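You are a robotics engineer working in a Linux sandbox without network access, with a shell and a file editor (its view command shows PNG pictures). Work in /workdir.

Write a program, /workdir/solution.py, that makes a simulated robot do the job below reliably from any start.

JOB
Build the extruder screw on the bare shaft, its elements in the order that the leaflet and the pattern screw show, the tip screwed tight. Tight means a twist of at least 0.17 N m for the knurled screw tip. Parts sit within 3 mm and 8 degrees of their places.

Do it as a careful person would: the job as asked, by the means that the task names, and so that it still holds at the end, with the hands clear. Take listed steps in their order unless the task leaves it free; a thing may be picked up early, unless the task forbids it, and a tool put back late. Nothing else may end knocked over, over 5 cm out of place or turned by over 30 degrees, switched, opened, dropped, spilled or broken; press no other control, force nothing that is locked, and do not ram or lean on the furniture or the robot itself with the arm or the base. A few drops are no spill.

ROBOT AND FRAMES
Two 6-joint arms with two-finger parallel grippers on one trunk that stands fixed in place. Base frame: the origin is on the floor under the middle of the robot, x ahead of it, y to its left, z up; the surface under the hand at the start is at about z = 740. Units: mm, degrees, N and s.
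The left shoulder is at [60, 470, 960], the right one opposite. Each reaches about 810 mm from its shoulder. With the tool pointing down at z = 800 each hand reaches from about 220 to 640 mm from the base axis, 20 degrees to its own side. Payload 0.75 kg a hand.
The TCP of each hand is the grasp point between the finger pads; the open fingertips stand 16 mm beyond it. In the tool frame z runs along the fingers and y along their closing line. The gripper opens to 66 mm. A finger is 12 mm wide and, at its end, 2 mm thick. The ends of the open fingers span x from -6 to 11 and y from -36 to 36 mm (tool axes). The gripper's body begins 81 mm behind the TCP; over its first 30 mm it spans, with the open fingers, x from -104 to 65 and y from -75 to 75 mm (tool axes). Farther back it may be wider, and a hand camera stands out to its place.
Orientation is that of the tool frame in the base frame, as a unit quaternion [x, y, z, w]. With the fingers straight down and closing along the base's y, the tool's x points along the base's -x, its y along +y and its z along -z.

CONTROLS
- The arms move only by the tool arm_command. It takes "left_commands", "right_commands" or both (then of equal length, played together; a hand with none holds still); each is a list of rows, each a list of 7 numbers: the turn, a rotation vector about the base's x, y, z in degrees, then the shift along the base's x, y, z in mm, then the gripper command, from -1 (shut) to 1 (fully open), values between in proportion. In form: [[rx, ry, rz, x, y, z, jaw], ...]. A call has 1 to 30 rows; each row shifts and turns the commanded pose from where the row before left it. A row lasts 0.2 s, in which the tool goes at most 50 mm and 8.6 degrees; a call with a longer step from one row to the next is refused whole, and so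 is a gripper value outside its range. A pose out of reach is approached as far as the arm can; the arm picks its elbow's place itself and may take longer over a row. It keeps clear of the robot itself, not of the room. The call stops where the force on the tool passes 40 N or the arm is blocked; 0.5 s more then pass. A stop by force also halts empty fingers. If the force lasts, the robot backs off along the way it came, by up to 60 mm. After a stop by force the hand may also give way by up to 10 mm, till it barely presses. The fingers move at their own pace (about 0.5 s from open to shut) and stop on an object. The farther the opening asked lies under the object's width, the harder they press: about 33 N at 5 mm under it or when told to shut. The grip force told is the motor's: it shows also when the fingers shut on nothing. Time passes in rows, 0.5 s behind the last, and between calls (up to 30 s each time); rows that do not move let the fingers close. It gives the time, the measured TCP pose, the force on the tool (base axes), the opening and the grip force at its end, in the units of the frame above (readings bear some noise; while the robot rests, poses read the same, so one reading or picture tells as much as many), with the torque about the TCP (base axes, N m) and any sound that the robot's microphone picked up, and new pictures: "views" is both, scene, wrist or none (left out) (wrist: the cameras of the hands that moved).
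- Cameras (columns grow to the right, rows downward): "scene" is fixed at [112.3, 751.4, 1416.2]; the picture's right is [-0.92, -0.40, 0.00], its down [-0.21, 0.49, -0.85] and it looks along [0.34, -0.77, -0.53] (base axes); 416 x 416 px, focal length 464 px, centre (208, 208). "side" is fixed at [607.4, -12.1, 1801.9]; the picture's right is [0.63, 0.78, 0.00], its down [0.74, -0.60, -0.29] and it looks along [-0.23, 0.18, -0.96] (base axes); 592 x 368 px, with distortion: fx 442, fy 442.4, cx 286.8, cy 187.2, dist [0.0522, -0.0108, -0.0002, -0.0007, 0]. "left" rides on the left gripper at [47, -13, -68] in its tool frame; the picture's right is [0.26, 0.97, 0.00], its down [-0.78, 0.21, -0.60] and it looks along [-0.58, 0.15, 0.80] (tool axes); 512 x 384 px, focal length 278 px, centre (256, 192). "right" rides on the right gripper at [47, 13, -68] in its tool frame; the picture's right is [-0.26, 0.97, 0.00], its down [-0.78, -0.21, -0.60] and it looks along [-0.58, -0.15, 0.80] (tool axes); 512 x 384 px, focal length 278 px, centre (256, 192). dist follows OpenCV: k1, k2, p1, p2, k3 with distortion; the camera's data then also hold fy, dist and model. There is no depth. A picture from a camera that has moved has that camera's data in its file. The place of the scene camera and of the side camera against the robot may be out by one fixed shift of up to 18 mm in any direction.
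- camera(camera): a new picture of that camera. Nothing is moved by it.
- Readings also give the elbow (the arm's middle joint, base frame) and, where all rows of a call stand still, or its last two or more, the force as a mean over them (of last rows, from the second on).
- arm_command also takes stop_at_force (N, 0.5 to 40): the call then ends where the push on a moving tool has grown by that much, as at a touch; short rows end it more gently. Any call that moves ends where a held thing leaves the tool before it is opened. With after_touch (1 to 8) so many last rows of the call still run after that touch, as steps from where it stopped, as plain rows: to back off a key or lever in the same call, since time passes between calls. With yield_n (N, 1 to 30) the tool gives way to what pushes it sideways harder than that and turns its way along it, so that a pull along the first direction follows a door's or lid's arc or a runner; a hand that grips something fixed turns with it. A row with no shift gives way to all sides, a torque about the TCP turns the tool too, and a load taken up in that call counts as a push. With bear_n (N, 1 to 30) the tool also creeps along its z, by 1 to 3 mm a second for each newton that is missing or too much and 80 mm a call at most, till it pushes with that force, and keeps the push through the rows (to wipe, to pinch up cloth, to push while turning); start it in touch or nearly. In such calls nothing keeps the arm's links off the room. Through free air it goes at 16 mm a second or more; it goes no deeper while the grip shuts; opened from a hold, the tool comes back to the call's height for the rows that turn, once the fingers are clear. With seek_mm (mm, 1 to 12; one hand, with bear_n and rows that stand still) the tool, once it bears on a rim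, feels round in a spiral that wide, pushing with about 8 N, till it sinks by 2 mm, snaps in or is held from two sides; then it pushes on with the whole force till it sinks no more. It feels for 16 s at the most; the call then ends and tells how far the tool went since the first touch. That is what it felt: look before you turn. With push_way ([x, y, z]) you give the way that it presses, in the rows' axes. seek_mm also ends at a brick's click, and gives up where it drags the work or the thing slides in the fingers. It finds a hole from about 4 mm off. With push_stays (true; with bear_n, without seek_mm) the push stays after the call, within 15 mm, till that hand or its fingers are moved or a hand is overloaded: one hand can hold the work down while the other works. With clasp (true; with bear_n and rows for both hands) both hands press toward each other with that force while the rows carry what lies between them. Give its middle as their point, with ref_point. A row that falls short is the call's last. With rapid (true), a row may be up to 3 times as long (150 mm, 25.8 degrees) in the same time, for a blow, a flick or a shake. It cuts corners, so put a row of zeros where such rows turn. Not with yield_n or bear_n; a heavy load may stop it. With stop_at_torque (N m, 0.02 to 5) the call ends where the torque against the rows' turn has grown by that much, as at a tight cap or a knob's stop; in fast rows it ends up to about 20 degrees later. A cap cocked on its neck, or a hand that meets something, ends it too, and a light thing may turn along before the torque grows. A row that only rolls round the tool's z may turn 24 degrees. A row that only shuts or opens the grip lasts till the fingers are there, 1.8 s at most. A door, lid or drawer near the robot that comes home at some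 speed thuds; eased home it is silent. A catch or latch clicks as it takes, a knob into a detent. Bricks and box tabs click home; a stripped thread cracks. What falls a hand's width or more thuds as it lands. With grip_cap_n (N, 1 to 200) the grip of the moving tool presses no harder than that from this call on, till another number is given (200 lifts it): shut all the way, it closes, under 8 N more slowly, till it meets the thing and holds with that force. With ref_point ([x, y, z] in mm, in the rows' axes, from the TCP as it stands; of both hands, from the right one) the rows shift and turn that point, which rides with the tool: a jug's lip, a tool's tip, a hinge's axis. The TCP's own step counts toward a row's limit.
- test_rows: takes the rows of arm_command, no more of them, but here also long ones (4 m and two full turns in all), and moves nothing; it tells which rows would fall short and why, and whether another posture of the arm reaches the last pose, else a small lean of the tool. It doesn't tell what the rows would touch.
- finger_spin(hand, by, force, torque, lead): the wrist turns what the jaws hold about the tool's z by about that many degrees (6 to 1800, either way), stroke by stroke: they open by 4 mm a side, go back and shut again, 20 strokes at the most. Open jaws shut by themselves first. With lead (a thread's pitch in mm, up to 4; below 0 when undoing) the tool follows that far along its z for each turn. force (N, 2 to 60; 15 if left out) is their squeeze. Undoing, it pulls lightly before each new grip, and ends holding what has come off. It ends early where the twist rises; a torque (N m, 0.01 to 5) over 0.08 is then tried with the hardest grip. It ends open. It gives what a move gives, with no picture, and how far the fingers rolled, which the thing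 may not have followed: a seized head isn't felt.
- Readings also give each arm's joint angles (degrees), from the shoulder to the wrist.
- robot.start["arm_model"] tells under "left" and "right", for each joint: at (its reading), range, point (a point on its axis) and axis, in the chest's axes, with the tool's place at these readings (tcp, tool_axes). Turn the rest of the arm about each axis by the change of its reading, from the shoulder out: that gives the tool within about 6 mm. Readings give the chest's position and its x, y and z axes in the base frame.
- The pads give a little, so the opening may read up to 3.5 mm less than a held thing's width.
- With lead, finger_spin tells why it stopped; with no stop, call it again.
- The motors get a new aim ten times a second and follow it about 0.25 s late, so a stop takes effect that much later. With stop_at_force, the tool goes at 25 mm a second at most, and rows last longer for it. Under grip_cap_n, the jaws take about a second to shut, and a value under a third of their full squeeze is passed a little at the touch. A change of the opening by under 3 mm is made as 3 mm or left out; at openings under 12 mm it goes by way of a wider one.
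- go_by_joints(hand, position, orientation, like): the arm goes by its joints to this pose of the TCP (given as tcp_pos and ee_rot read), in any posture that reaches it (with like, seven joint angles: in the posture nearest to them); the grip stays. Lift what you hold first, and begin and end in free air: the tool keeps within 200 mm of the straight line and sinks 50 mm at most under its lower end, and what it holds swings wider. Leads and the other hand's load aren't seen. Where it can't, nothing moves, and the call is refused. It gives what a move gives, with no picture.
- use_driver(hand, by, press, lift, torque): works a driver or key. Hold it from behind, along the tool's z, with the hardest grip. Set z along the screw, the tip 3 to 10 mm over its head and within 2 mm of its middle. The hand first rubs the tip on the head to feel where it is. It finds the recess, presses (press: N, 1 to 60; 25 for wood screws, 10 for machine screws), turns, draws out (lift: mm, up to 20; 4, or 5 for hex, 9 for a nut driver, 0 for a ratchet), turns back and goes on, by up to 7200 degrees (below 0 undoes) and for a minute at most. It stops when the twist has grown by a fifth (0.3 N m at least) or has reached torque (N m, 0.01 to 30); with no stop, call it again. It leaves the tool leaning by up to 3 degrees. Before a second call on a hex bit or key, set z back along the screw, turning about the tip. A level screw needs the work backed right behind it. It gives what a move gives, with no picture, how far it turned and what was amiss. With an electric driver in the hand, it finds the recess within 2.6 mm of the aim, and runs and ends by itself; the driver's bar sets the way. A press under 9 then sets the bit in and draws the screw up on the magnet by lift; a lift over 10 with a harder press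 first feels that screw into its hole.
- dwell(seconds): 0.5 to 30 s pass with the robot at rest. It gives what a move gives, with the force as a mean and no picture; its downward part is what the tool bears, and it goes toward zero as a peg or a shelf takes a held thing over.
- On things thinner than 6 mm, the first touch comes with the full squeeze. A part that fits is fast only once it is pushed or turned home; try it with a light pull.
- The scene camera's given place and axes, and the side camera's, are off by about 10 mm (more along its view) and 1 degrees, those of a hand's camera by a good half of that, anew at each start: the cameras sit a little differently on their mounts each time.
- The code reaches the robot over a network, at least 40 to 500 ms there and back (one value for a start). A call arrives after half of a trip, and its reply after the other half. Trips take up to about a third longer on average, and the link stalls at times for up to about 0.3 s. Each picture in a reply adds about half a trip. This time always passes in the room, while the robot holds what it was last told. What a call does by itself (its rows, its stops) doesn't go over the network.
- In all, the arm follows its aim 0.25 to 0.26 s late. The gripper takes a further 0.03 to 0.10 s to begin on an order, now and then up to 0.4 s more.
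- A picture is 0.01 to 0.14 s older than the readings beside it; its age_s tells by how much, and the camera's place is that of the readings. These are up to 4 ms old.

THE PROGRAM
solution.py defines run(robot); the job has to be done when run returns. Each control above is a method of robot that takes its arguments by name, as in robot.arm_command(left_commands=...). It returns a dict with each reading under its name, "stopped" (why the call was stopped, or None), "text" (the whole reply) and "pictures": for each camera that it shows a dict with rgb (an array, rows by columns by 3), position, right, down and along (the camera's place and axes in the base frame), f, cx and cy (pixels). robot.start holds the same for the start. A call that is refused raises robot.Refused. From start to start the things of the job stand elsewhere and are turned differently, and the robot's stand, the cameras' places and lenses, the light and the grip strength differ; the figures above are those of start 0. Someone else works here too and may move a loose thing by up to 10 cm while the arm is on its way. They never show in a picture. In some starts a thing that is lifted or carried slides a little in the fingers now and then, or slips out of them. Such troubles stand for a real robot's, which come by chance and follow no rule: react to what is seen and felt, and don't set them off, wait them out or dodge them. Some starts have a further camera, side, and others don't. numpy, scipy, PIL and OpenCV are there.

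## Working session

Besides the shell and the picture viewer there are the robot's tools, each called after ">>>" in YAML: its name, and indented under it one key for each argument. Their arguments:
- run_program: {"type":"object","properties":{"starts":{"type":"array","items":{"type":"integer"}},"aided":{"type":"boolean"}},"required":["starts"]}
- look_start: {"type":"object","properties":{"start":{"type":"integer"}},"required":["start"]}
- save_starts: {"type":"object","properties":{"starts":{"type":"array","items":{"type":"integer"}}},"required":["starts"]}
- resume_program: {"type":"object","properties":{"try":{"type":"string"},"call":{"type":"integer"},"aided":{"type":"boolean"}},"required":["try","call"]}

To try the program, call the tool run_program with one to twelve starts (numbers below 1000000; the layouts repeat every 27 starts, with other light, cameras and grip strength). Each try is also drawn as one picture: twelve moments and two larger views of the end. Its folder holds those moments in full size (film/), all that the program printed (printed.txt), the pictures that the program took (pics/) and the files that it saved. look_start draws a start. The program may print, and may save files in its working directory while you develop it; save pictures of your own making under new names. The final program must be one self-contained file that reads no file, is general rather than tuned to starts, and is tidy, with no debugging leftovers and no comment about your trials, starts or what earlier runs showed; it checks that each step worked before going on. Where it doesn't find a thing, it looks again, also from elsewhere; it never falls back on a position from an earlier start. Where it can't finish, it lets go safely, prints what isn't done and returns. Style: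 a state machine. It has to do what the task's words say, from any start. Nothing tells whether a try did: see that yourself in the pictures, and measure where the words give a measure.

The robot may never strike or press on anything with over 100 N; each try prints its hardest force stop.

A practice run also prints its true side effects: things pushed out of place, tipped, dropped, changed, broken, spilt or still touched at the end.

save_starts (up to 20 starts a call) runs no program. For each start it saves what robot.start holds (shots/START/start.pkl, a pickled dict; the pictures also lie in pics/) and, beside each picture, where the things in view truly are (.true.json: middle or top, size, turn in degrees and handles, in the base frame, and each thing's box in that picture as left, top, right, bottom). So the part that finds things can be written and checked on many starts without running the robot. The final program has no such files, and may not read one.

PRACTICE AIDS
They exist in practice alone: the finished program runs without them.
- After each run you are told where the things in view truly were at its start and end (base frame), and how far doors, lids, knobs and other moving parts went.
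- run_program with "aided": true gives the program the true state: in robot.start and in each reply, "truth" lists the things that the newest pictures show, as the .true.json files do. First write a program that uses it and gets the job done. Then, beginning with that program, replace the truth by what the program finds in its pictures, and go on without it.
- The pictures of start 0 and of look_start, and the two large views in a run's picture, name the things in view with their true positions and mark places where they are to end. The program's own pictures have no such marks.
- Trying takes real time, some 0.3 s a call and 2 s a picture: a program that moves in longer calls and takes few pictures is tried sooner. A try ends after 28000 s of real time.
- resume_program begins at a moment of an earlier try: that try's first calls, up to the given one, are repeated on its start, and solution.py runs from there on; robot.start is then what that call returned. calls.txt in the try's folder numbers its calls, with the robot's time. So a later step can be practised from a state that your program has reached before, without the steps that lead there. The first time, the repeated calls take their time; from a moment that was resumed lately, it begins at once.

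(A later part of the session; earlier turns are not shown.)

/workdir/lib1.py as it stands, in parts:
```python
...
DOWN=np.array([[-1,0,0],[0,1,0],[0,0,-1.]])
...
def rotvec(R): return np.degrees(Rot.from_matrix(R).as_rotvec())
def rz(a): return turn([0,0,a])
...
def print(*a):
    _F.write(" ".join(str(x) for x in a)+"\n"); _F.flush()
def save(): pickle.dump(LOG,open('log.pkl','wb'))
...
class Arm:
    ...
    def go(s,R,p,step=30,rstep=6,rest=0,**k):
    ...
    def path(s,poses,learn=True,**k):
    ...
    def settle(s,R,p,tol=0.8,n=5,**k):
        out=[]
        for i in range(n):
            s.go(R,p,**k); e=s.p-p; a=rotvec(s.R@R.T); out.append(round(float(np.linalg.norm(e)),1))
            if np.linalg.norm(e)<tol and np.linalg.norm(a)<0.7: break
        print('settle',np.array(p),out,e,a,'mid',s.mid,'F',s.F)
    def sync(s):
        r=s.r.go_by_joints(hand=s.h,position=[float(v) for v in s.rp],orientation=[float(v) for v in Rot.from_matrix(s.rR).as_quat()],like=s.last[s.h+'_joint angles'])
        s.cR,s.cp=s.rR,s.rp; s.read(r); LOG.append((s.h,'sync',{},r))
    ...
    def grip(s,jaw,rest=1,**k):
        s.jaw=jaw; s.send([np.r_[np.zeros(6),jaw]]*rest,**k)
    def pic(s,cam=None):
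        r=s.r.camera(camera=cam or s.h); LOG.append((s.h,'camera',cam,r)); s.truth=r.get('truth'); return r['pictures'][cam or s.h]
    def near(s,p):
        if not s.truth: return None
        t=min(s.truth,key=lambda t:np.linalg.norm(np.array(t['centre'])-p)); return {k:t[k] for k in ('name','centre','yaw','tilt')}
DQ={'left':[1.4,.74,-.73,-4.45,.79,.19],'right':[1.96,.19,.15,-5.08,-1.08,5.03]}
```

```bash
cd /workdir
awk '$2>325 && $2<360' runs/017_start0/calls.txt | tr '\n' ';'
cat > ex10.py <<'EOF'
S=np.array([388,101.])
def run(robot):
    A=Arm(robot,'left',DQ['left']); A.jaw=-1; A.mid=np.array([-.1,1.1,.45,-.1,0,-.1])
    try:
        A.grip(0.4); A.sync(); z=983.
        def pose(a): return rz(a)@DOWN,np.r_[S,z]
        def see(t):
            A.pic('right'); n=A.near(A.p); print(t,'hand',round(rotvec(A.R@DOWN.T)[2],1),'tip',n['yaw'],n['centre'][2],'Tz',A.T[2],'gap',A.gap,A.last['left_grip_force'],'p',A.p,'F',A.F,A.last.get('sound',''))
        for k in range(3):
            a=-20+k*10; A.goal=None; A.go(*pose(a)); A.settle(*pose(a),n=3); A.grip(-1); see('shut')
            p0=A.p.copy()
            for i in range(24):
                a-=2.5; A.path([pose(a)],learn=False); see('t')
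                if np.linalg.norm(A.p-p0)>5: break
            A.grip(0.4); see('open')
    finally: save()
EOF
cat lib1.py ex10.py > solution.py
```

```text
237 325.9 s arm_command;238 327.4 s arm_command;239 328.9 s arm_command;240 330.3 s arm_command;241 331.7 s arm_command;242 333.1 s arm_command;243 334.5 s arm_command;244 335.9 s arm_command;245 337.3 s arm_command;246 338.7 s arm_command;247 340.3 s arm_command;248 341.3 s arm_command;249 341.4 s camera;250 348.2 s arm_command;251 350.1 s arm_command;252 350.9 s arm_command;253 351.7 s arm_command;254 352.5 s arm_command;255 353.5 s arm_command;256 354.9 s arm_command;257 356.3 s arm_command;258 357.7 s arm_command;259 357.8 s camera;260 358.6 s arm_command;261 358.7 s camera;262 359.7 s arm_command;263 359.8 s camera;
```

```bash
cd /workdir && ls && cat lib1.py && cat ex10.py
```

```text
V0.pkl
crop.py
ex1.py
ex10.py
ex2.py
ex3.py
ex4.py
ex5.py
ex6.py
ex7.py
ex8.py
ex9.py
fingers.pkl
kin.py
layouts.pkl
lib0.py
lib1.py
mont.py
mr.py
pics
pnp.pkl
runs
shots
solution.py
start0
t1.py
t10.py
t11.py
t12.py
t2.py
t3.py
t4.py
t5.py
t6.py
t7.py
t8.py
t9.py
tmp
vis.py
import numpy as np, cv2, pickle, time
from scipy.spatial.transform import Rotation as Rot
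np.set_printoptions(precision=2,suppress=True,linewidth=200)
DOWN=np.array([[-1,0,0],[0,1,0],[0,0,-1.]])
def turn(v): return Rot.from_rotvec(np.radians(v)).as_matrix()
def rotvec(R): return np.degrees(Rot.from_matrix(R).as_rotvec())
def rz(a): return turn([0,0,a])
def ry(a): return turn([0,a,0])
def rx(a): return turn([a,0,0])
def unit(v): return v/np.maximum(np.linalg.norm(v,axis=-1,keepdims=True),1e-12)
def wrap(a,p=360): return (a+p/2)%p-p/2
LOG=[]
_F=open("out.txt","w")
def print(*a):
    _F.write(" ".join(str(x) for x in a)+"\n"); _F.flush()
def save(): pickle.dump(LOG,open('log.pkl','wb'))
J6=[0,1,3,4,5,6]
class Chain:
    def __init__(s,m,chest):
        s.at=np.array(m['at'])[J6]; s.pt=np.array(m['point'])[J6]+chest; s.ax=unit(np.array(m['axis'])[J6]); s.range=np.array(m['range'])[J6]
        s.tcp=np.array(m['tcp'])+chest; u,_,vt=np.linalg.svd(np.array(m['tool_axes']).T); s.axes=u@vt
    def fk(s,q,full=False):
        R=np.eye(3); t=np.zeros(3); A=[];P=[]
        for a,p,Q in zip(s.ax,s.pt,turn(s.ax*(np.asarray(q)-s.at)[:,None])):
            A.append(R@a); P.append(R@p+t)
            t=t+R@(p-Q@p); R=R@Q
        Rt,pt=R@s.axes,R@s.tcp+t
        if not full: return Rt,pt
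        return Rt,pt,np.array(A),np.array(P)
    def ik(s,R,p,q):
        q=np.array(q,float)
        for i in range(30):
            Rt,pt,A,P=s.fk(q,True)
            e=np.r_[rotvec(R@Rt.T),p-pt]
            if np.abs(e).max()<1e-3: break
            J=np.r_[A.T,np.cross(A,pt-P).T*np.pi/180]
            d=np.linalg.solve(J.T@J+1e-6*np.eye(6),J.T@e); q+=d*min(1,20/np.abs(d).max())
        return q
class Arm:
    def __init__(s,robot,h,dq):
        s.r=robot; s.h=h; s.jaw=1.0; s.dq=np.array(dq,float)
        s.ch=Chain(robot.start['arm_model'][h],np.array(robot.start['chest position']))
        s.read(robot.start); s.cR,s.cp=s.rR,s.rp
        s.mid=np.zeros(6); s.half=np.array([.12,.7,.35,.1,.15,.1]); s.way=np.zeros(6)
    def read(s,r):
        s.last=r; h=s.h
        s.rR=Rot.from_quat(r[h+'_ee_rot']).as_matrix(); s.rp=np.array(r[h+'_tcp_pos'],float)
        s.q=s.ch.ik(s.rR,s.rp,np.array(r[h+'_joint angles'])[J6])
        s.R,s.p=s.ch.fk(s.q+s.dq); s.gap=r[h+'_finger_gap']; s.F=np.array(r[h+'_wrist_force']); s.T=np.array(r[h+'_torque'])
    def send(s,rows,**k):
        k.setdefault('views','none')
        r=s.r.arm_command(**{s.h+'_commands':[[float(v) for v in r] for r in rows]},**k)
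        LOG.append((s.h,rows,k,r)); s.read(r)
        for row in rows: s.cR=turn(row[:3])@s.cR; s.cp=s.cp+row[3:6]
        if r['stopped'] or 'short' in r['text']:
            print('!!',r['stopped'],[l for l in r['text'].split('\n') if 'short' in l]); s.cR,s.cp=s.rR,s.rp
            if 'limit' in r['text'] or 'out of reach' in r['text']: raise RuntimeError('stop')
        elif 'bear_n' in k: s.cR,s.cp=s.ch.fk(s.q-s.mid)
        return r
    def rows(s,aims):
        out=[]; R,p=s.cR,s.cp
        for a in aims:
            R2,p2=s.ch.fk(a); w=rotvec(R2@R.T); d=p2-p; n=int(max(1,np.ceil(np.linalg.norm(w)/8.4),np.ceil(np.linalg.norm(d)/49)))
            out+=[np.r_[w/n,d/n,s.jaw]]*n; R,p=R2,p2
        return out
    @property
    def aim(s): return s.ch.ik(s.cR,s.cp,s.q)
    def go(s,R,p,step=30,rstep=6,rest=0,**k):
        p=np.array(p,float); d=p-s.p; w=rotvec(R@s.R.T)
        n=int(max(1,np.ceil(np.linalg.norm(d)/step),np.ceil(np.linalg.norm(w)/rstep)))
        q0=q=s.q.copy(); aims=[]; way=np.zeros(6); Q=[]
        for i in range(1,n+1):
            q2=s.ch.ik(turn(w*i/n)@s.R,s.p+d*i/n,q+s.dq)-s.dq
            way=np.where(np.abs(q2-q)>0.02,np.sign(q2-q),way); q=q2
            aims.append(q-s.mid+way*s.half)
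        rows=s.rows(aims)+[np.r_[np.zeros(6),s.jaw]]*rest
        for i in range(0,len(rows),30):
            r=s.send(rows[i:i+30],**k)
            if r['stopped'] or 'short' in r['text']: return False
        e=s.q-s.aim; moved=(s.q-q0)*way
        s.dbg=(s.q-q,e,way)
        if not k.get('stop_at_force'):
            s.mid=np.where(way!=0,e+way*s.half,s.mid)
        s.way=way
        return True
    def path(s,poses,learn=True,**k):
        q=s.q.copy() if getattr(s,'goal',None) is None else s.goal; aims=[]; way=s.way.copy()
        for R,p in poses:
            q2=s.ch.ik(R,p,q+s.dq)-s.dq
            way=np.where(np.abs(q2-q)>0.02,np.sign(q2-q),way); q=q2
            aims.append(q-s.mid+way*s.half)
        rows=s.rows(aims)
        for i in range(0,len(rows),30):
            r=s.send(rows[i:i+30],**k)
            if r['stopped']: s.goal=None; return False
        s.way=way; s.goal=None if learn else q
        if learn: s.mid=s.q-s.aim+way*s.half
        return True
    def settle(s,R,p,tol=0.8,n=5,**k):
        out=[]
        for i in range(n):
            s.go(R,p,**k); e=s.p-p; a=rotvec(s.R@R.T); out.append(round(float(np.linalg.norm(e)),1))
            if np.linalg.norm(e)<tol and np.linalg.norm(a)<0.7: break
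        print('settle',np.array(p),out,e,a,'mid',s.mid,'F',s.F)
    def sync(s):
        r=s.r.go_by_joints(hand=s.h,position=[float(v) for v in s.rp],orientation=[float(v) for v in Rot.from_matrix(s.rR).as_quat()],like=s.last[s.h+'_joint angles'])
        s.cR,s.cp=s.rR,s.rp; s.read(r); LOG.append((s.h,'sync',{},r))
    def jump(s,R,p,q=None):
        q=s.ch.ik(R,np.array(p,float),s.q+s.dq if q is None else q)-s.dq; R,p=s.ch.fk(q)
        r=s.r.go_by_joints(hand=s.h,position=[float(v) for v in p],orientation=[float(v) for v in Rot.from_matrix(R).as_quat()],like=[float(v) for v in np.insert(q,2,0)])
        s.cR,s.cp=R,p; s.read(r); LOG.append((s.h,'jump',{},r)); print('jump',q,s.q,r['clock'],r['stopped'])
    def say(s,t=''):
        r=s.last; x=r['text']; i=x.find('clock'); j=x.find('chest axes'); j=x.find('\n',j)
        print(t,r['clock'],'p',s.p,'r',rotvec(s.R@DOWN.T),'gap',s.gap,'F',s.F,'T',s.T,'|',r['stopped'],'|',x[:i].strip(),'|',x[j:].strip() if j>0 else '',[k for k in r if k not in s.r.start and 'allow' not in k])
    def grip(s,jaw,rest=1,**k):
        s.jaw=jaw; s.send([np.r_[np.zeros(6),jaw]]*rest,**k)
    def pic(s,cam=None):
        r=s.r.camera(camera=cam or s.h); LOG.append((s.h,'camera',cam,r)); s.truth=r.get('truth'); return r['pictures'][cam or s.h]
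    def near(s,p):
        if not s.truth: return None
        t=min(s.truth,key=lambda t:np.linalg.norm(np.array(t['centre'])-p)); return {k:t[k] for k in ('name','centre','yaw','tilt')}
DQ={'left':[1.4,.74,-.73,-4.45,.79,.19],'right':[1.96,.19,.15,-5.08,-1.08,5.03]}
S=np.array([388,101.])
def run(robot):
    A=Arm(robot,'left',DQ['left']); A.jaw=-1; A.mid=np.array([-.1,1.1,.45,-.1,0,-.1])
    try:
        A.grip(0.4); A.sync(); z=983.
        def pose(a): return rz(a)@DOWN,np.r_[S,z]
        def see(t):
            A.pic('right'); n=A.near(A.p); print(t,'hand',round(rotvec(A.R@DOWN.T)[2],1),'tip',n['yaw'],n['centre'][2],'Tz',A.T[2],'gap',A.gap,A.last['left_grip_force'],'p',A.p,'F',A.F,A.last.get('sound',''))
        for k in range(3):
            a=-20+k*10; A.goal=None; A.go(*pose(a)); A.settle(*pose(a),n=3); A.grip(-1); see('shut')
            p0=A.p.copy()
            for i in range(24):
                a-=2.5; A.path([pose(a)],learn=False); see('t')
                if np.linalg.norm(A.p-p0)>5: break
            A.grip(0.4); see('open')
    finally: save()
```

```bash
cd /workdir && cat vis.py kin.py && cat ex9.py
```

```text
import numpy as np, cv2
from scipy.spatial.transform import Rotation as Rot

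def turn(v):
    return Rot.from_rotvec(np.radians(v)).as_matrix()
def rz(a): return turn([0,0,a])
def unit(v): return v/np.maximum(np.linalg.norm(v,axis=-1,keepdims=True),1e-12)

def lobes(theta, outer=12.5, root=7.8):
    a=np.abs((theta+np.pi/2)%np.pi-np.pi/2)
    c=outer+root; flank=2*np.arccos(c/(2*outer)); crest=np.pi/2-flank
    phi=np.clip(np.pi/2-crest/2-a,0,flank)
    return np.sqrt(c*c-(outer*np.sin(phi))**2)-outer*np.cos(phi)
def flatted(theta, radius, half):
    return np.minimum(radius, half/np.maximum(np.abs(np.sin(theta)),1e-6))

class Solid:
    """stack of slices (z0,z1,radius(theta,z))"""
    def __init__(s, slices, bore=None, rims=None, nth=72, dz=1.5):
        s.z0=min(a[0] for a in slices); s.z1=max(a[1] for a in slices)
        th=np.radians(np.arange(360)); zs=np.arange(s.z0+0.125,s.z1,0.25)
        s.table=np.zeros((len(zs),360))
        s.skins=[]; rp=[]; rt=[]; tag=[]
        t=np.arange(nth)*2*np.pi/nth
        def ring(f,z,t):
            r=f(t,z)+0*t
            return np.stack([r*np.cos(t),r*np.sin(t),z+0*r],-1)
        def rim(f,z,k):
            fine=ring(f,z,np.radians(np.arange(0,360.1,0.5)))
            run=np.r_[0,np.cumsum(np.linalg.norm(np.diff(fine,axis=0),axis=1))]
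            if run[-1]<3: return
            n=int(min(80,max(24,run[-1]/0.9)))
            i=np.searchsorted(run,(np.arange(n)+.5)*run[-1]/n).clip(1,len(fine)-2)
            rp.append(fine[i]); rt.append(unit(fine[i+1]-fine[i-1])); tag.append(np.full(n,k))
        for z0,z1,f,*ends in slices:
            m=(zs>=z0)&(zs<z1)
            s.table[m]=f(th[None,:],zs[m][:,None])
            n=int(min(40,max(2,(z1-z0)/dz))); z=(z0+(np.arange(n)+.5)*(z1-z0)/n)[:,None]
            P=ring(f,z,t[None,:]+0*z)
            N=unit(np.cross(ring(f,z,t[None,:]+0.01+0*z)-ring(f,z,t[None,:]-0.01+0*z),ring(f,z+0.02,t[None,:]+0*z)-ring(f,z-0.02,t[None,:]+0*z)))
            s.skins.append((P,N))
            e=ends[0] if ends else (1,1)
            if e[0]: rim(f,z0,1)
            if e[1]: rim(f,z1,2 if z1==s.z1 else 1)
        s.hole=np.zeros(360)
        if bore:
            s.hole=flatted(th,*bore[:2])
            c=bore[2]
            rim(lambda t,z:flatted(t,bore[0]+c,bore[1]+c),s.z1,3)
            rim(lambda t,z:flatted(t,bore[0],bore[1]),s.z0+c,4)
        s.rp=np.concatenate(rp); s.rt=np.concatenate(rt); s.tag=np.concatenate(tag)
        s.reach=2*s.table.max()
    def inside(s,P,slack=0.25):
        i=np.floor((P[...,2]-s.z0)*4).astype(int); ok=(i>=0)&(i<len(s.table))
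        j=np.rint(np.degrees(np.arctan2(P[...,1],P[...,0]))).astype(int)%360
        r=np.hypot(P[...,0],P[...,1])
        return ok&(r<s.table[i.clip(0,len(s.table)-1),j]-slack)&(r>s.hole[j]+slack*(s.hole[j]>0)-1e-9)
    def hides(s,P,eye,far=None):
        d=unit(eye-P); t=np.linspace(0.6,far or 1.5*s.reach,40)
        return s.inside(P[:,None]+d[:,None]*t[None,:,None]).any(1)
    def edges(s,eye):
        P=[s.rp]; N=[unit(np.cross(s.rt,s.rp-eye))]; T=[s.tag]
        for p,n in s.skins:
            g=np.einsum('ijk,ijk->ij',n,unit(p-eye))
            for a,b in (((slice(None),slice(None)),None),):
                g2=np.roll(g,-1,1); m=g*g2<0; w=(g[m]/(g[m]-g2[m]))[:,None]
                P.append(p[m]*(1-w)+np.roll(p,-1,1)[m]*w); N.append(unit(n[m]*(1-w)+np.roll(n,-1,1)[m]*w)); T.append(np.zeros(m.sum(),int))
            m=g[:-1]*g[1:]<0; w=(g[:-1][m]/(g[:-1][m]-g[1:][m]))[:,None]
            P.append(p[:-1][m]*(1-w)+p[1:][m]*w); N.append(unit(n[:-1][m]*(1-w)+n[1:][m]*w)); T.append(np.zeros(m.sum(),int))
        P,N,T=np.concatenate(P),np.concatenate(N),np.concatenate(T)
        k=~s.hides(P,eye)
        return P[k],N[k],T[k]

def models(root=7.8,outer=12.5,bore=(5.5,4.3,0.6),kroot=7.8):
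    M={}
    for name,h,k in (('feed',24,1),('metering',16,1),('reverse',12,-1)):
        M[name]=Solid([(0,h,lambda t,z,h=h,k=k:lobes(t-k*np.pi*z/h,outer,root))],bore,dz=h/14)
    M['kneading']=Solid([(4*i,4*i+4,lambda t,z,i=i:lobes(t-i*np.pi/4,outer,kroot)+0*z) for i in range(5)],bore)
    def teeth(t,z):
        a=np.abs((t+np.pi/8)%(np.pi/4)-np.pi/8)
        return np.interp(np.degrees(a),[0,6.5,13,22.5],[outer,outer,8.3,8.3])+0*z
    M['mixer']=Solid([(0,5,teeth),(5,9,lambda t,z:8.3+0*t+0*z,(0,0)),(9,14,teeth)],bore,nth=144,dz=2.5)
    return M

class View:
    def __init__(s,pic):
        s.rgb=pic['rgb']; s.f=pic['f']; s.c=np.array([pic['cx']-.5,pic['cy']-.5])
        u,_,vt=np.linalg.svd(np.array([pic['right'],pic['down'],pic['along']],float).T)
        s.R=u@vt; s.p=np.array(pic['position'],float)
        s.log=cv2.GaussianBlur(np.log(s.rgb.astype(np.float32)+18),(0,0),0.7)
        s.gx=cv2.Scharr(s.log,-1,1,0)/32; s.gy=cv2.Scharr(s.log,-1,0,1)/32
        s.h,s.w=s.rgb.shape[:2]
        s.free=np.ones((s.h,s.w),np.float32); s.free[:2]=s.free[-2:]=0; s.free[:,:2]=s.free[:,-2:]=0
        s._maps=None
    def project(s,P):
        Q=(np.asarray(P,float)-s.p)@s.R
        return Q[...,:2]/np.maximum(Q[...,2:],1.0)*s.f+s.c
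    def ray(s,uv):
        uv=np.asarray(uv,float)
        return np.concatenate([(uv-s.c)/s.f,np.ones(uv.shape[:-1]+(1,))],-1)@s.R.T
    def on_plane(s,uv,z):
        r=s.ray(uv); return s.p+r*((z-s.p[2])/r[...,2:])
    def sample(s,img,uv):
        uv=uv.astype(np.float32)
        return cv2.remap(img,uv[...,0],uv[...,1],cv2.INTER_LINEAR,borderMode=cv2.BORDER_CONSTANT,borderValue=0)
    def strength(s,uv,n):
        gx,gy=s.sample(s.gx,uv),s.sample(s.gy,uv)
        nx,ny=n[:,None,0:1],n[:,None,1:2]
        a=np.sqrt(((gx*nx+gy*ny)**2).mean(-1)); b=np.sqrt(((gx*ny-gy*nx)**2).mean(-1))
        return a,b
    def maps(s):
        if s._maps is None:
            s._maps=[]
            tot=(s.gx**2+s.gy**2).mean(-1)
            for k in range(12):
                a=k*np.pi/12; q=((s.gx*np.float32(np.cos(a))+s.gy*np.float32(np.sin(a)))**2).mean(-1)
                m=np.sqrt(q); e=m/(m+0.025)*(q/(tot+1e-9))**2
                s._maps.append((e-cv2.blur(e,(9,9)))*s.free)
            s._maps=np.array(s._maps,np.float32)
        return s._maps
    def outline(s,solid,R,p):
        P,N,T=solid.edges((s.p-p)@R)
        P=P@R.T+p; n=unit((N@R.T@s.R)[:,:2])
        return P,s.project(P),n,T
    def search(s,uv,n,reach):
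        maps=s.maps(); b=np.rint(np.arctan2(n[:,1],n[:,0])/np.pi*12).astype(int)%12
        q=np.rint(uv).astype(int); acc=np.zeros((2*reach+1,2*reach+1),np.float32)
        for (u,v),k in zip(q,b):
            u0,v0,u1,v1=max(u-reach,0),max(v-reach,0),min(u+reach+1,s.w),min(v+reach+1,s.h)
            if u1>u0 and v1>v0: acc[v0-v+reach:v1-v+reach,u0-u+reach:u1-u+reach]+=maps[k,v0:v1,u0:u1]
        return acc/max(len(q),1)
    def match(s,uv,n,reach):
        """signed offset to best edge along n, and its weight"""
        t=np.arange(-reach-.5,reach+.51,0.5)
        q=uv[:,None]+n[:,None]*t[None,:,None]
        a,b=s.strength(q,n)
        free=s.sample(s.free,q)>0.99
        peak=(a[:,1:-1]>=a[:,:-2])&(a[:,1:-1]>a[:,2:])&free[:,1:-1]
        m=a[:,1:-1]; e=m/(m+0.025)*(m*m/(m*m+b[:,1:-1]**2+1e-9))**3*peak
        i=np.argmax(e*np.exp(-0.5*(t[1:-1]/(0.7*reach))**2),1); r=np.arange(len(i))
        l,c,h=a[r,i],a[r,i+1],a[r,i+2]
        off=t[i+1]+0.25*np.clip((l-h)/np.minimum(l-2*c+h,-1e-9),-2,2)
        return off,e[r,i],free[:,len(t)//2]

def jac(view,P,n,pivot):
    """d(pixel along n)/d(rotation about pivot in degrees, shift)"""
    Q=(P-view.p)@view.R
    g=np.c_[n,-(n*Q[:,:2]).sum(1)/Q[:,2]]*(view.f/Q[:,2:])@view.R.T
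    return np.c_[np.cross(P-pivot,g)*np.pi/180,g]

def draw(view,items,scale=3,box=None,norm=True):
    im=view.rgb[...,::-1].astype(np.float32)
    x0,y0,x1,y1=box if box else (0,0,view.w,view.h)
    M=np.array([[scale,0,(0.5-x0)*scale-.5],[0,scale,(0.5-y0)*scale-.5]],np.float32)
    im=cv2.warpAffine(im,M,(int((x1-x0)*scale),int((y1-y0)*scale)),flags=cv2.INTER_CUBIC)
    if norm:
        lo,hi=np.percentile(im,0.5),np.percentile(im,99.5); im=(im-lo)/(hi-lo+1e-6)*255
    im=np.clip(im,0,255).astype(np.uint8)
    cols=[(0,0,255),(0,255,0),(255,0,255),(255,255,0),(0,255,255),(255,128,0),(255,255,255)]
    for uv,T in items:
        for q,t in zip(uv,T if np.ndim(T) else [T]*len(uv)):
            if abs(q).max()<5000: cv2.circle(im,(int(((q[0]-x0+.5)*scale-.5)*8),int(((q[1]-y0+.5)*scale-.5)*8)),8,cols[t%7],-1,cv2.LINE_AA,3)
    return im
from vis import *
class Chain:
    def __init__(s,m,chest):
        k=[0,1,3,4,5,6]
        s.at=np.array(m['at'])[k]; s.pt=np.array(m['point'])[k]+chest; s.ax=unit(np.array(m['axis'])[k]); s.range=np.array(m['range'])[k]
        s.tcp=np.array(m['tcp'])+chest; u,_,vt=np.linalg.svd(np.array(m['tool_axes']).T); s.axes=u@vt
    def fk(s,q,full=False):
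        R=np.eye(3); t=np.zeros(3); A=[];P=[]
        for a,p,d in zip(s.ax,s.pt,np.asarray(q)-s.at):
            A.append(R@a); P.append(R@p+t)
            Q=turn(a*d); t=t+R@(p-Q@p); R=R@Q
        Rt,pt=R@s.axes,R@s.tcp+t
        if not full: return Rt,pt
        A=np.array(A);P=np.array(P)
        return Rt,pt,A,P
    def ik(s,R,p,q):
        q=np.array(q,float)
        for i in range(30):
            Rt,pt,A,P=s.fk(q,True)
            e=np.r_[rotvec(R@Rt.T),p-pt]
            if np.abs(e).max()<1e-3: break
            J=np.r_[A.T,np.cross(A,pt-P).T*np.pi/180]
            d=np.linalg.solve(J.T@J+1e-6*np.eye(6),J.T@e); q+=d*min(1,20/np.abs(d).max())
        return q
def rotvec(R): return np.degrees(Rot.from_matrix(R).as_rotvec())
def nominal(h):
    s=1 if h=='left' else -1
    R=np.array([[0.256*s,0.9667,0],[-0.776,0.2055*s,-0.5965],[-0.5766,0.1527*s,0.8027]]).T
    u,_,vt=np.linalg.svd(R); return u@vt,np.array([47.2,-12.7*s,-67.9])
S=np.array([390,100.])
def run(robot):
    A=Arm(robot,'right',DQ['right']); L=Arm(robot,'left',DQ['left']); A.sync(); L.sync()
    try:
        c=np.array([381,-258,740.]); A.go(DOWN,c+[0,0,45])
        A.settle(DOWN,c+[0,0,45],n=2); A.settle(DOWN,c+[0,0,19],step=8); A.grip(-1); A.go(DOWN,c+[0,0,80])
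        c=np.array([235,-45,740.]); A.go(DOWN,c+[0,0,80]); A.settle(DOWN,c+[0,0,19],step=10,n=2); A.grip(0.4); A.go(DOWN,c+[0,0,80]); A.pic(); t=A.near(A.p); print(t); c[:2]=t['centre'][:2]
        A.go(DOWN,[250,-150,1000]); A.go(DOWN,[300,-450,1050]); B=A
        A=L; A.jaw=0.4; R=rz(-60)@DOWN
        A.go(R,[300,100,1060]); A.go(R,[250,-10,1000]); A.go(R,c+[0,0,80]); A.settle(R,c+[0,0,45],n=2); A.settle(R,c+[0,0,19],step=8); A.grip(-1); off=R.T@(c-A.p); A.pic(); print(A.near(A.p),off,A.p)
        A.go(R,[250,-10,1030]); R=rz(110)@DOWN; A.go(DOWN,[*S,1040]); A.go(R,[*S,1040]); A.pic(); print(A.near(A.p),A.p,A.q)
        P=np.r_[S,0]-R@off; B.go(rz(80)@ry(-55)@DOWN,[340,-200,1040]); B.go(rz(80)@ry(-55)@DOWN,[370,-50,1010])
        A.settle(R,P+[0,0,985],step=10); A.pic(); print(A.near(A.p),A.p)
        d=np.r_[S-A.near(A.p)['centre'][:2],0]; P+=d
        A.settle(R,P+[0,0,983],step=10); A.pic(); print(A.near(A.p),A.p); A.pic('right')
        for z in (981,978,975,972,969):
            A.go(R,P+[0,0,z]); A.say('down'); A.pic('right'); print(A.near(A.p))
    finally: save()
```

>>> resume_program:
  try: "017_start0"
  call: 245
  aided: true

```text
start 0: the program ran to its end; ended at 424 s after 149 calls; force stops 0; side effects: none; picture: runs/018_start0/film.png
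truly, at the start (base frame, mm): feed element middle [485.0, 143.0, 752.0], turned -129.0 degrees; feed element middle [300.0, 29.0, 752.0], turned 28.0 degrees; metering element middle [443.0, 315.0, 748.0], turned -72.0 degrees; kneading block middle [337.0, 249.0, 750.0], turned 27.0 degrees; kneading block middle [227.0, 26.0, 750.0], turned 66.0 degrees; reverse element middle [366.0, -90.0, 746.0], turned 53.0 degrees; feed element middle [403.0, -23.0, 752.0], turned -144.0 degrees; metering element middle [404.0, 208.0, 748.0], turned -106.0 degrees; toothed mixer middle [258.0, 171.0, 747.0], turned 8.0 degrees; metering element middle [476.0, 37.0, 748.0], turned 91.0 degrees; metering element middle [533.0, 159.0, 748.0], turned -173.0 degrees; knurled screw tip middle [474.0, -197.0, 752.0], turned -162.0 degrees
truly, at the end (base frame, mm): feed element middle [485.0, 143.0, 752.0], turned -129.0 degrees; feed element middle [300.0, 29.0, 752.0], turned 28.0 degrees; metering element middle [443.0, 315.0, 748.0], turned -72.0 degrees; kneading block middle [337.0, 249.0, 750.0], turned 27.0 degrees; kneading block middle [227.0, 26.0, 750.0], turned 66.0 degrees; reverse element middle [366.0, -90.0, 746.0], turned 53.0 degrees; feed element middle [403.0, -23.0, 752.0], turned -144.0 degrees; metering element middle [404.0, 208.0, 748.0], turned -106.0 degrees; toothed mixer middle [258.0, 171.0, 747.0], turned 8.0 degrees; metering element middle [476.0, 37.0, 748.0], turned 91.0 degrees; metering element middle [533.0, 159.0, 748.0], turned -173.0 degrees; knurled screw tip middle [390.0, 100.0, 980.0], turned -176.0 degrees; leaflet middle [716.0, 162.0, 873.0], turned -89.0 degrees
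```

```bash
cd /workdir && cat runs/018_start0/out.txt; cat runs/018_start0/printed.txt | tail
```

```text
settle [388. 101. 983.] [2.5, 1.6, 1.8] [ 0.57 -0.05  1.76] [ 0.11 -0.03 -0.07] mid [ 0.03  1.07  0.48 -0.1   0.14  0.07] F [-0.3  0.1 -2.1]
shut hand -20.1 tip -111.0 980.0 Tz 0.0 gap 23.1 33.3 p [388.76 101.15 984.83] F [ 0.6  1.4 -0.3] 
t hand -22.2 tip -113.0 980.0 Tz 0.05 gap 23.1 32.4 p [388.76 101.24 984.83] F [  9.  -10.    4.7] 
t hand -24.9 tip -115.0 980.0 Tz 0.01 gap 23.1 33.0 p [388.76 101.24 984.84] F [ 9.3 -8.6  3.5] 
t hand -27.2 tip -118.0 980.0 Tz 0.04 gap 23.1 33.3 p [388.67 101.23 984.85] F [ 3.2 -3.1  0.3] 
t hand -29.8 tip -120.0 980.0 Tz 0.03 gap 23.1 33.1 p [388.75 101.24 984.8 ] F [10.  -9.2  4.2] 
t hand -32.1 tip -123.0 980.0 Tz -0.01 gap 23.1 33.3 p [388.76 101.24 984.81] F [  9.5 -10.1   4.9] 
t hand -34.7 tip -125.0 980.0 Tz 0.06 gap 23.1 32.9 p [388.66 101.24 984.82] F [ 4.3 -4.  -0.7] 
t hand -37.1 tip -128.0 980.0 Tz 0.05 gap 23.1 33.1 p [388.56 101.23 984.83] F [ 1.1 -0.7 -0.1] 
t hand -39.9 tip -130.0 980.0 Tz 0.03 gap 23.1 32.4 p [388.67 101.23 984.84] F [ 8.9 -9.1  3.2] 
t hand -42.0 tip -132.0 980.0 Tz 0.05 gap 23.1 33.0 p [388.57 101.23 984.84] F [ 0.3  1.6 -2. ] 
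t hand -44.7 tip -135.0 980.0 Tz 0.05 gap 23.1 33.1 p [388.56 101.24 984.81] F [ 3.9 -3.2 -0.5] 
t hand -47.3 tip -138.0 980.0 Tz 0.01 gap 23.1 33.2 p [388.56 101.24 984.81] F [-0.6  0.3  0.2] 
t hand -49.9 tip -140.0 980.0 Tz 0.07 gap 23.1 33.2 p [388.66 101.14 984.71] F [ 5.3 -5.7  0. ] 
t hand -52.2 tip -143.0 980.0 Tz 0.03 gap 23.1 32.9 p [388.56 101.24 984.82] F [ 0.5 -0.9 -0.2] 
t hand -54.5 tip -145.0 980.0 Tz 0.05 gap 23.1 32.8 p [388.55 101.24 984.79] F [ 1.9 -0.6 -0.2] 
t hand -57.2 tip -148.0 980.0 Tz 0.05 gap 23.1 33.7 p [388.45 101.24 984.7 ] F [-0.1 -0.4 -0.7] 
t hand -59.6 tip -150.0 980.0 Tz 0.11 gap 23.1 33.1 p [388.45 101.25 984.69] F [-2.3  1.3 -1.5] 
t hand -61.9 tip -152.0 980.0 Tz 0.11 gap 23.1 33.1 p [388.56 101.14 984.72] F [ 3.1 -4.1  0.2] 
t hand -64.0 tip -155.0 980.0 Tz 0.15 gap 23.1 33.6 p [388.45 101.25 984.69] F [-0.3  0.5  0. ] 
t hand -66.6 tip -157.0 980.0 Tz 0.17 gap 23.1 33.1 p [388.46 101.24 984.72] F [ 0.4  0.5 -0.7] 
t hand -68.9 tip -159.0 980.0 Tz 0.18 gap 23.1 33.0 p [388.55 101.15 984.68] F [ 4.7 -4.3 -0.1] 
t hand -71.2 tip -162.0 980.0 Tz 0.21 gap 23.1 32.9 p [388.44 101.26 984.66] F [-0.8  0.1 -1.8] 
t hand -73.6 tip -164.0 980.0 Tz 0.22 gap 23.1 33.3 p [388.65 101.14 984.69] F [  9.4 -10.2   3.8] 
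t hand -76.2 tip -165.0 980.0 Tz 0.23 gap 23.1 32.9 p [388.35 101.46 984.68] F [-2.7  3.4 -2.8] 
t hand -78.6 tip -165.0 980.0 Tz 0.24 gap 23.1 32.8 p [388.55 101.45 984.68] F [  8.7 -10.1   4.6] 
open hand -79.8 tip -165.0 980.0 Tz 0.02 gap 46.0 0.0 p [388.06 101.76 984.48] F [ 0.5 -1.2 -1.9] 
settle [388. 101. 983.] [1.0, 2.1, 1.3] [-1.05 -0.32  0.76] [-0.17  0.25 -0.28] mid [-0.06  1.13  0.15  0.12  0.16 -0.2 ] F [ 0.9 -1.9  2.7]
shut hand -10.2 tip -165.0 980.0 Tz 0.0 gap 22.6 33.2 p [386.86 101.6  983.15] F [ 0.4 -1.5  6.2] 
t hand -11.7 tip -165.0 980.0 Tz 0.18 gap 22.4 32.8 p [386.6  101.57 983.16] F [-10.2  11.6  -0.3] 
t hand -14.0 tip -165.0 980.0 Tz 0.13 gap 22.2 32.7 p [386.41 101.77 983.09] F [-11.6  12.5  -1.8] 
t hand -16.6 tip -165.0 980.0 Tz 0.12 gap 22.1 31.6 p [386.79 101.68 983.06] F [-8.8  9.7  0.5] 
t hand -18.6 tip -165.0 980.0 Tz 0.13 gap 22.1 31.6 p [387.1  101.67 983.1 ] F [-10.1  10.6  -0.9] 
t hand -21.3 tip -165.0 980.0 Tz 0.16 gap 22.0 31.6 p [387.58 101.57 982.86] F [-4.6  4.4  4.1] 
t hand -23.0 tip -166.0 980.0 Tz 0.26 gap 22.0 31.4 p [387.78 101.56 982.87] F [-4.4  4.8  2.6] 
t hand -25.7 tip -168.0 980.0 Tz 0.27 gap 22.0 31.5 p [387.88 101.57 982.86] F [-8.   9.4 -0.9] 
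t hand -28.0 tip -170.0 980.0 Tz 0.34 gap 22.1 31.5 p [387.88 101.56 982.88] F [-7.1  8.3 -1.2] 
t hand -30.5 tip -172.0 980.0 Tz 0.27 gap 22.1 31.3 p [387.98 101.46 982.86] F [-8.3  9.2 -1.6] 
t hand -32.9 tip -175.0 980.0 Tz 0.3 gap 22.1 31.1 p [387.98 101.56 982.88] F [-8.8  9.2 -2. ] 
t hand -34.9 tip -176.0 980.0 Tz 0.36 gap 22.1 31.5 p [388.08 101.56 982.87] F [-6.8  7.8 -1.2] 
t hand -37.1 tip -176.0 980.0 Tz 0.46 gap 22.2 32.1 p [388.17 101.36 982.96] F [-11.   10.9  -1.2] 
t hand -39.3 tip -176.0 980.0 Tz 0.49 gap 22.4 32.3 p [388.18 101.36 982.98] F [-6.9  7.   0.4] 
t hand -41.9 tip -176.0 980.0 Tz 0.47 gap 22.6 32.9 p [388.06 101.69 982.92] F [-2.   2.   6.3] 
t hand -44.5 tip -176.0 980.0 Tz 0.44 gap 22.7 33.0 p [387.98 101.77 982.97] F [ 1.1 -1.5 10.1] 
t hand -46.6 tip -176.0 980.0 Tz 0.46 gap 22.8 33.0 p [387.8  101.97 983.  ] F [ 0.8 -1.4 10.1] 
t hand -49.4 tip -176.0 980.0 Tz 0.46 gap 22.8 32.6 p [387.5  102.38 982.99] F [-1.2  2.   8.4] 
t hand -53.3 tip -176.0 980.0 Tz 0.26 gap 22.6 32.5 p [387.23 103.39 982.63] F [-4.6  5.7  7. ] 
t hand -56.0 tip -176.0 980.0 Tz 0.23 gap 22.2 32.3 p [386.94 103.9  982.92] F [-10.   11.1   2.1] 
t hand -57.8 tip -176.0 980.0 Tz 0.27 gap 22.0 31.6 p [386.85 104.2  982.86] F [-12.1  12.6   0.7] 
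t hand -60.1 tip -176.0 980.0 Tz 0.36 gap 21.9 30.7 p [386.85 104.61 982.84] F [-6.9  8.1  6.5] 
t hand -64.0 tip -176.0 980.0 Tz 0.07 gap 22.1 31.1 p [387.34 104.09 982.85] F [-3.5  5.9  7.4] 
t hand -66.2 tip -176.0 980.0 Tz 0.14 gap 22.0 31.9 p [387.74 104.09 982.56] F [-9.8 10.9  2.8] 
t hand -68.6 tip -176.0 980.0 Tz 0.15 gap 22.0 31.2 p [387.92 103.68 982.54] F [-7.   7.8  1.7] 
open hand -70.0 tip -176.0 980.0 Tz 0.01 gap 46.0 0.0 p [389.15 100.74 981.97] F [-8.1  8.5 -3.5] 
settle [388. 101. 983.] [2.3, 0.5] [ 0.05 -0.45  0.01] [-0.2  -0.1   0.04] mid [-0.06  1.37 -0.06  0.14 -0.02  0.07] F [ 9.6 -9.3  2.3]
shut hand 0.0 tip -176.0 980.0 Tz -0.03 gap 22.1 33.0 p [387.46 100.96 981.72] F [  9.9 -11.8  -0.3] 
t hand -0.2 tip -176.0 980.0 Tz 0.41 gap 22.1 33.1 p [387.46 101.06 981.52] F [-8.1  6.5  1. ] 
t hand -2.8 tip -176.0 980.0 Tz 0.42 gap 22.3 32.5 p [387.06 100.98 981.5 ] F [-8.4  7.1  0.2] 
t hand -5.1 tip -176.0 980.0 Tz 0.42 gap 22.4 33.2 p [386.58 101.18 981.65] F [-7.7  6.8  0.3] 
t hand -7.4 tip -176.0 980.0 Tz 0.44 gap 22.6 33.3 p [386.29 101.18 981.55] F [-5.3  4.3  0. ] 
t hand -10.0 tip -176.0 980.0 Tz 0.37 gap 22.6 32.9 p [385.9  101.29 981.55] F [-6.4  4.4 -0.5] 
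t hand -13.9 tip -176.0 980.0 Tz 0.18 gap 22.2 33.3 p [385.21 101.7  981.76] F [-5.8  5.2 -0.5] 
t hand -16.5 tip -176.0 980.0 Tz 0.24 gap 22.0 33.0 p [384.93 102.   981.79] F [-2.7  1.8  5.2] 
t hand -18.6 tip -176.0 980.0 Tz 0.3 gap 21.8 32.7 p [384.74 102.51 981.5 ] F [-2.2  1.5  6.5] 
t hand -21.0 tip -176.0 980.0 Tz 0.26 gap 21.6 33.0 p [384.35 102.92 981.41] F [-7.4  5.3  2.6] 
t hand -23.1 tip -176.0 980.0 Tz 0.34 gap 21.4 32.8 p [383.95 102.93 981.4 ] F [-8.2  7.7  2. ] 
t hand -25.4 tip -176.0 980.0 Tz 0.36 gap 21.4 32.8 p [383.87 103.23 981.43] F [-8.2  9.   0.5] 
t hand -27.4 tip -176.0 980.0 Tz 0.43 gap 21.4 33.1 p [383.76 103.23 981.41] F [-5.1  4.7  5.8] 
t hand -29.8 tip -176.0 980.0 Tz 0.5 gap 21.6 32.7 p [383.57 103.74 981.52] F [-6.2  5.3  5.2] 
t hand -33.1 tip -176.0 980.0 Tz 0.3 gap 21.1 33.7 p [383.19 104.55 981.43] F [-6.4  6.5  5.5] 
open hand -35.3 tip -176.0 980.0 Tz 0.03 gap 46.1 0.0 p [385.61 101.48 981.47] F [-3.8  4.  -0.8] 
```

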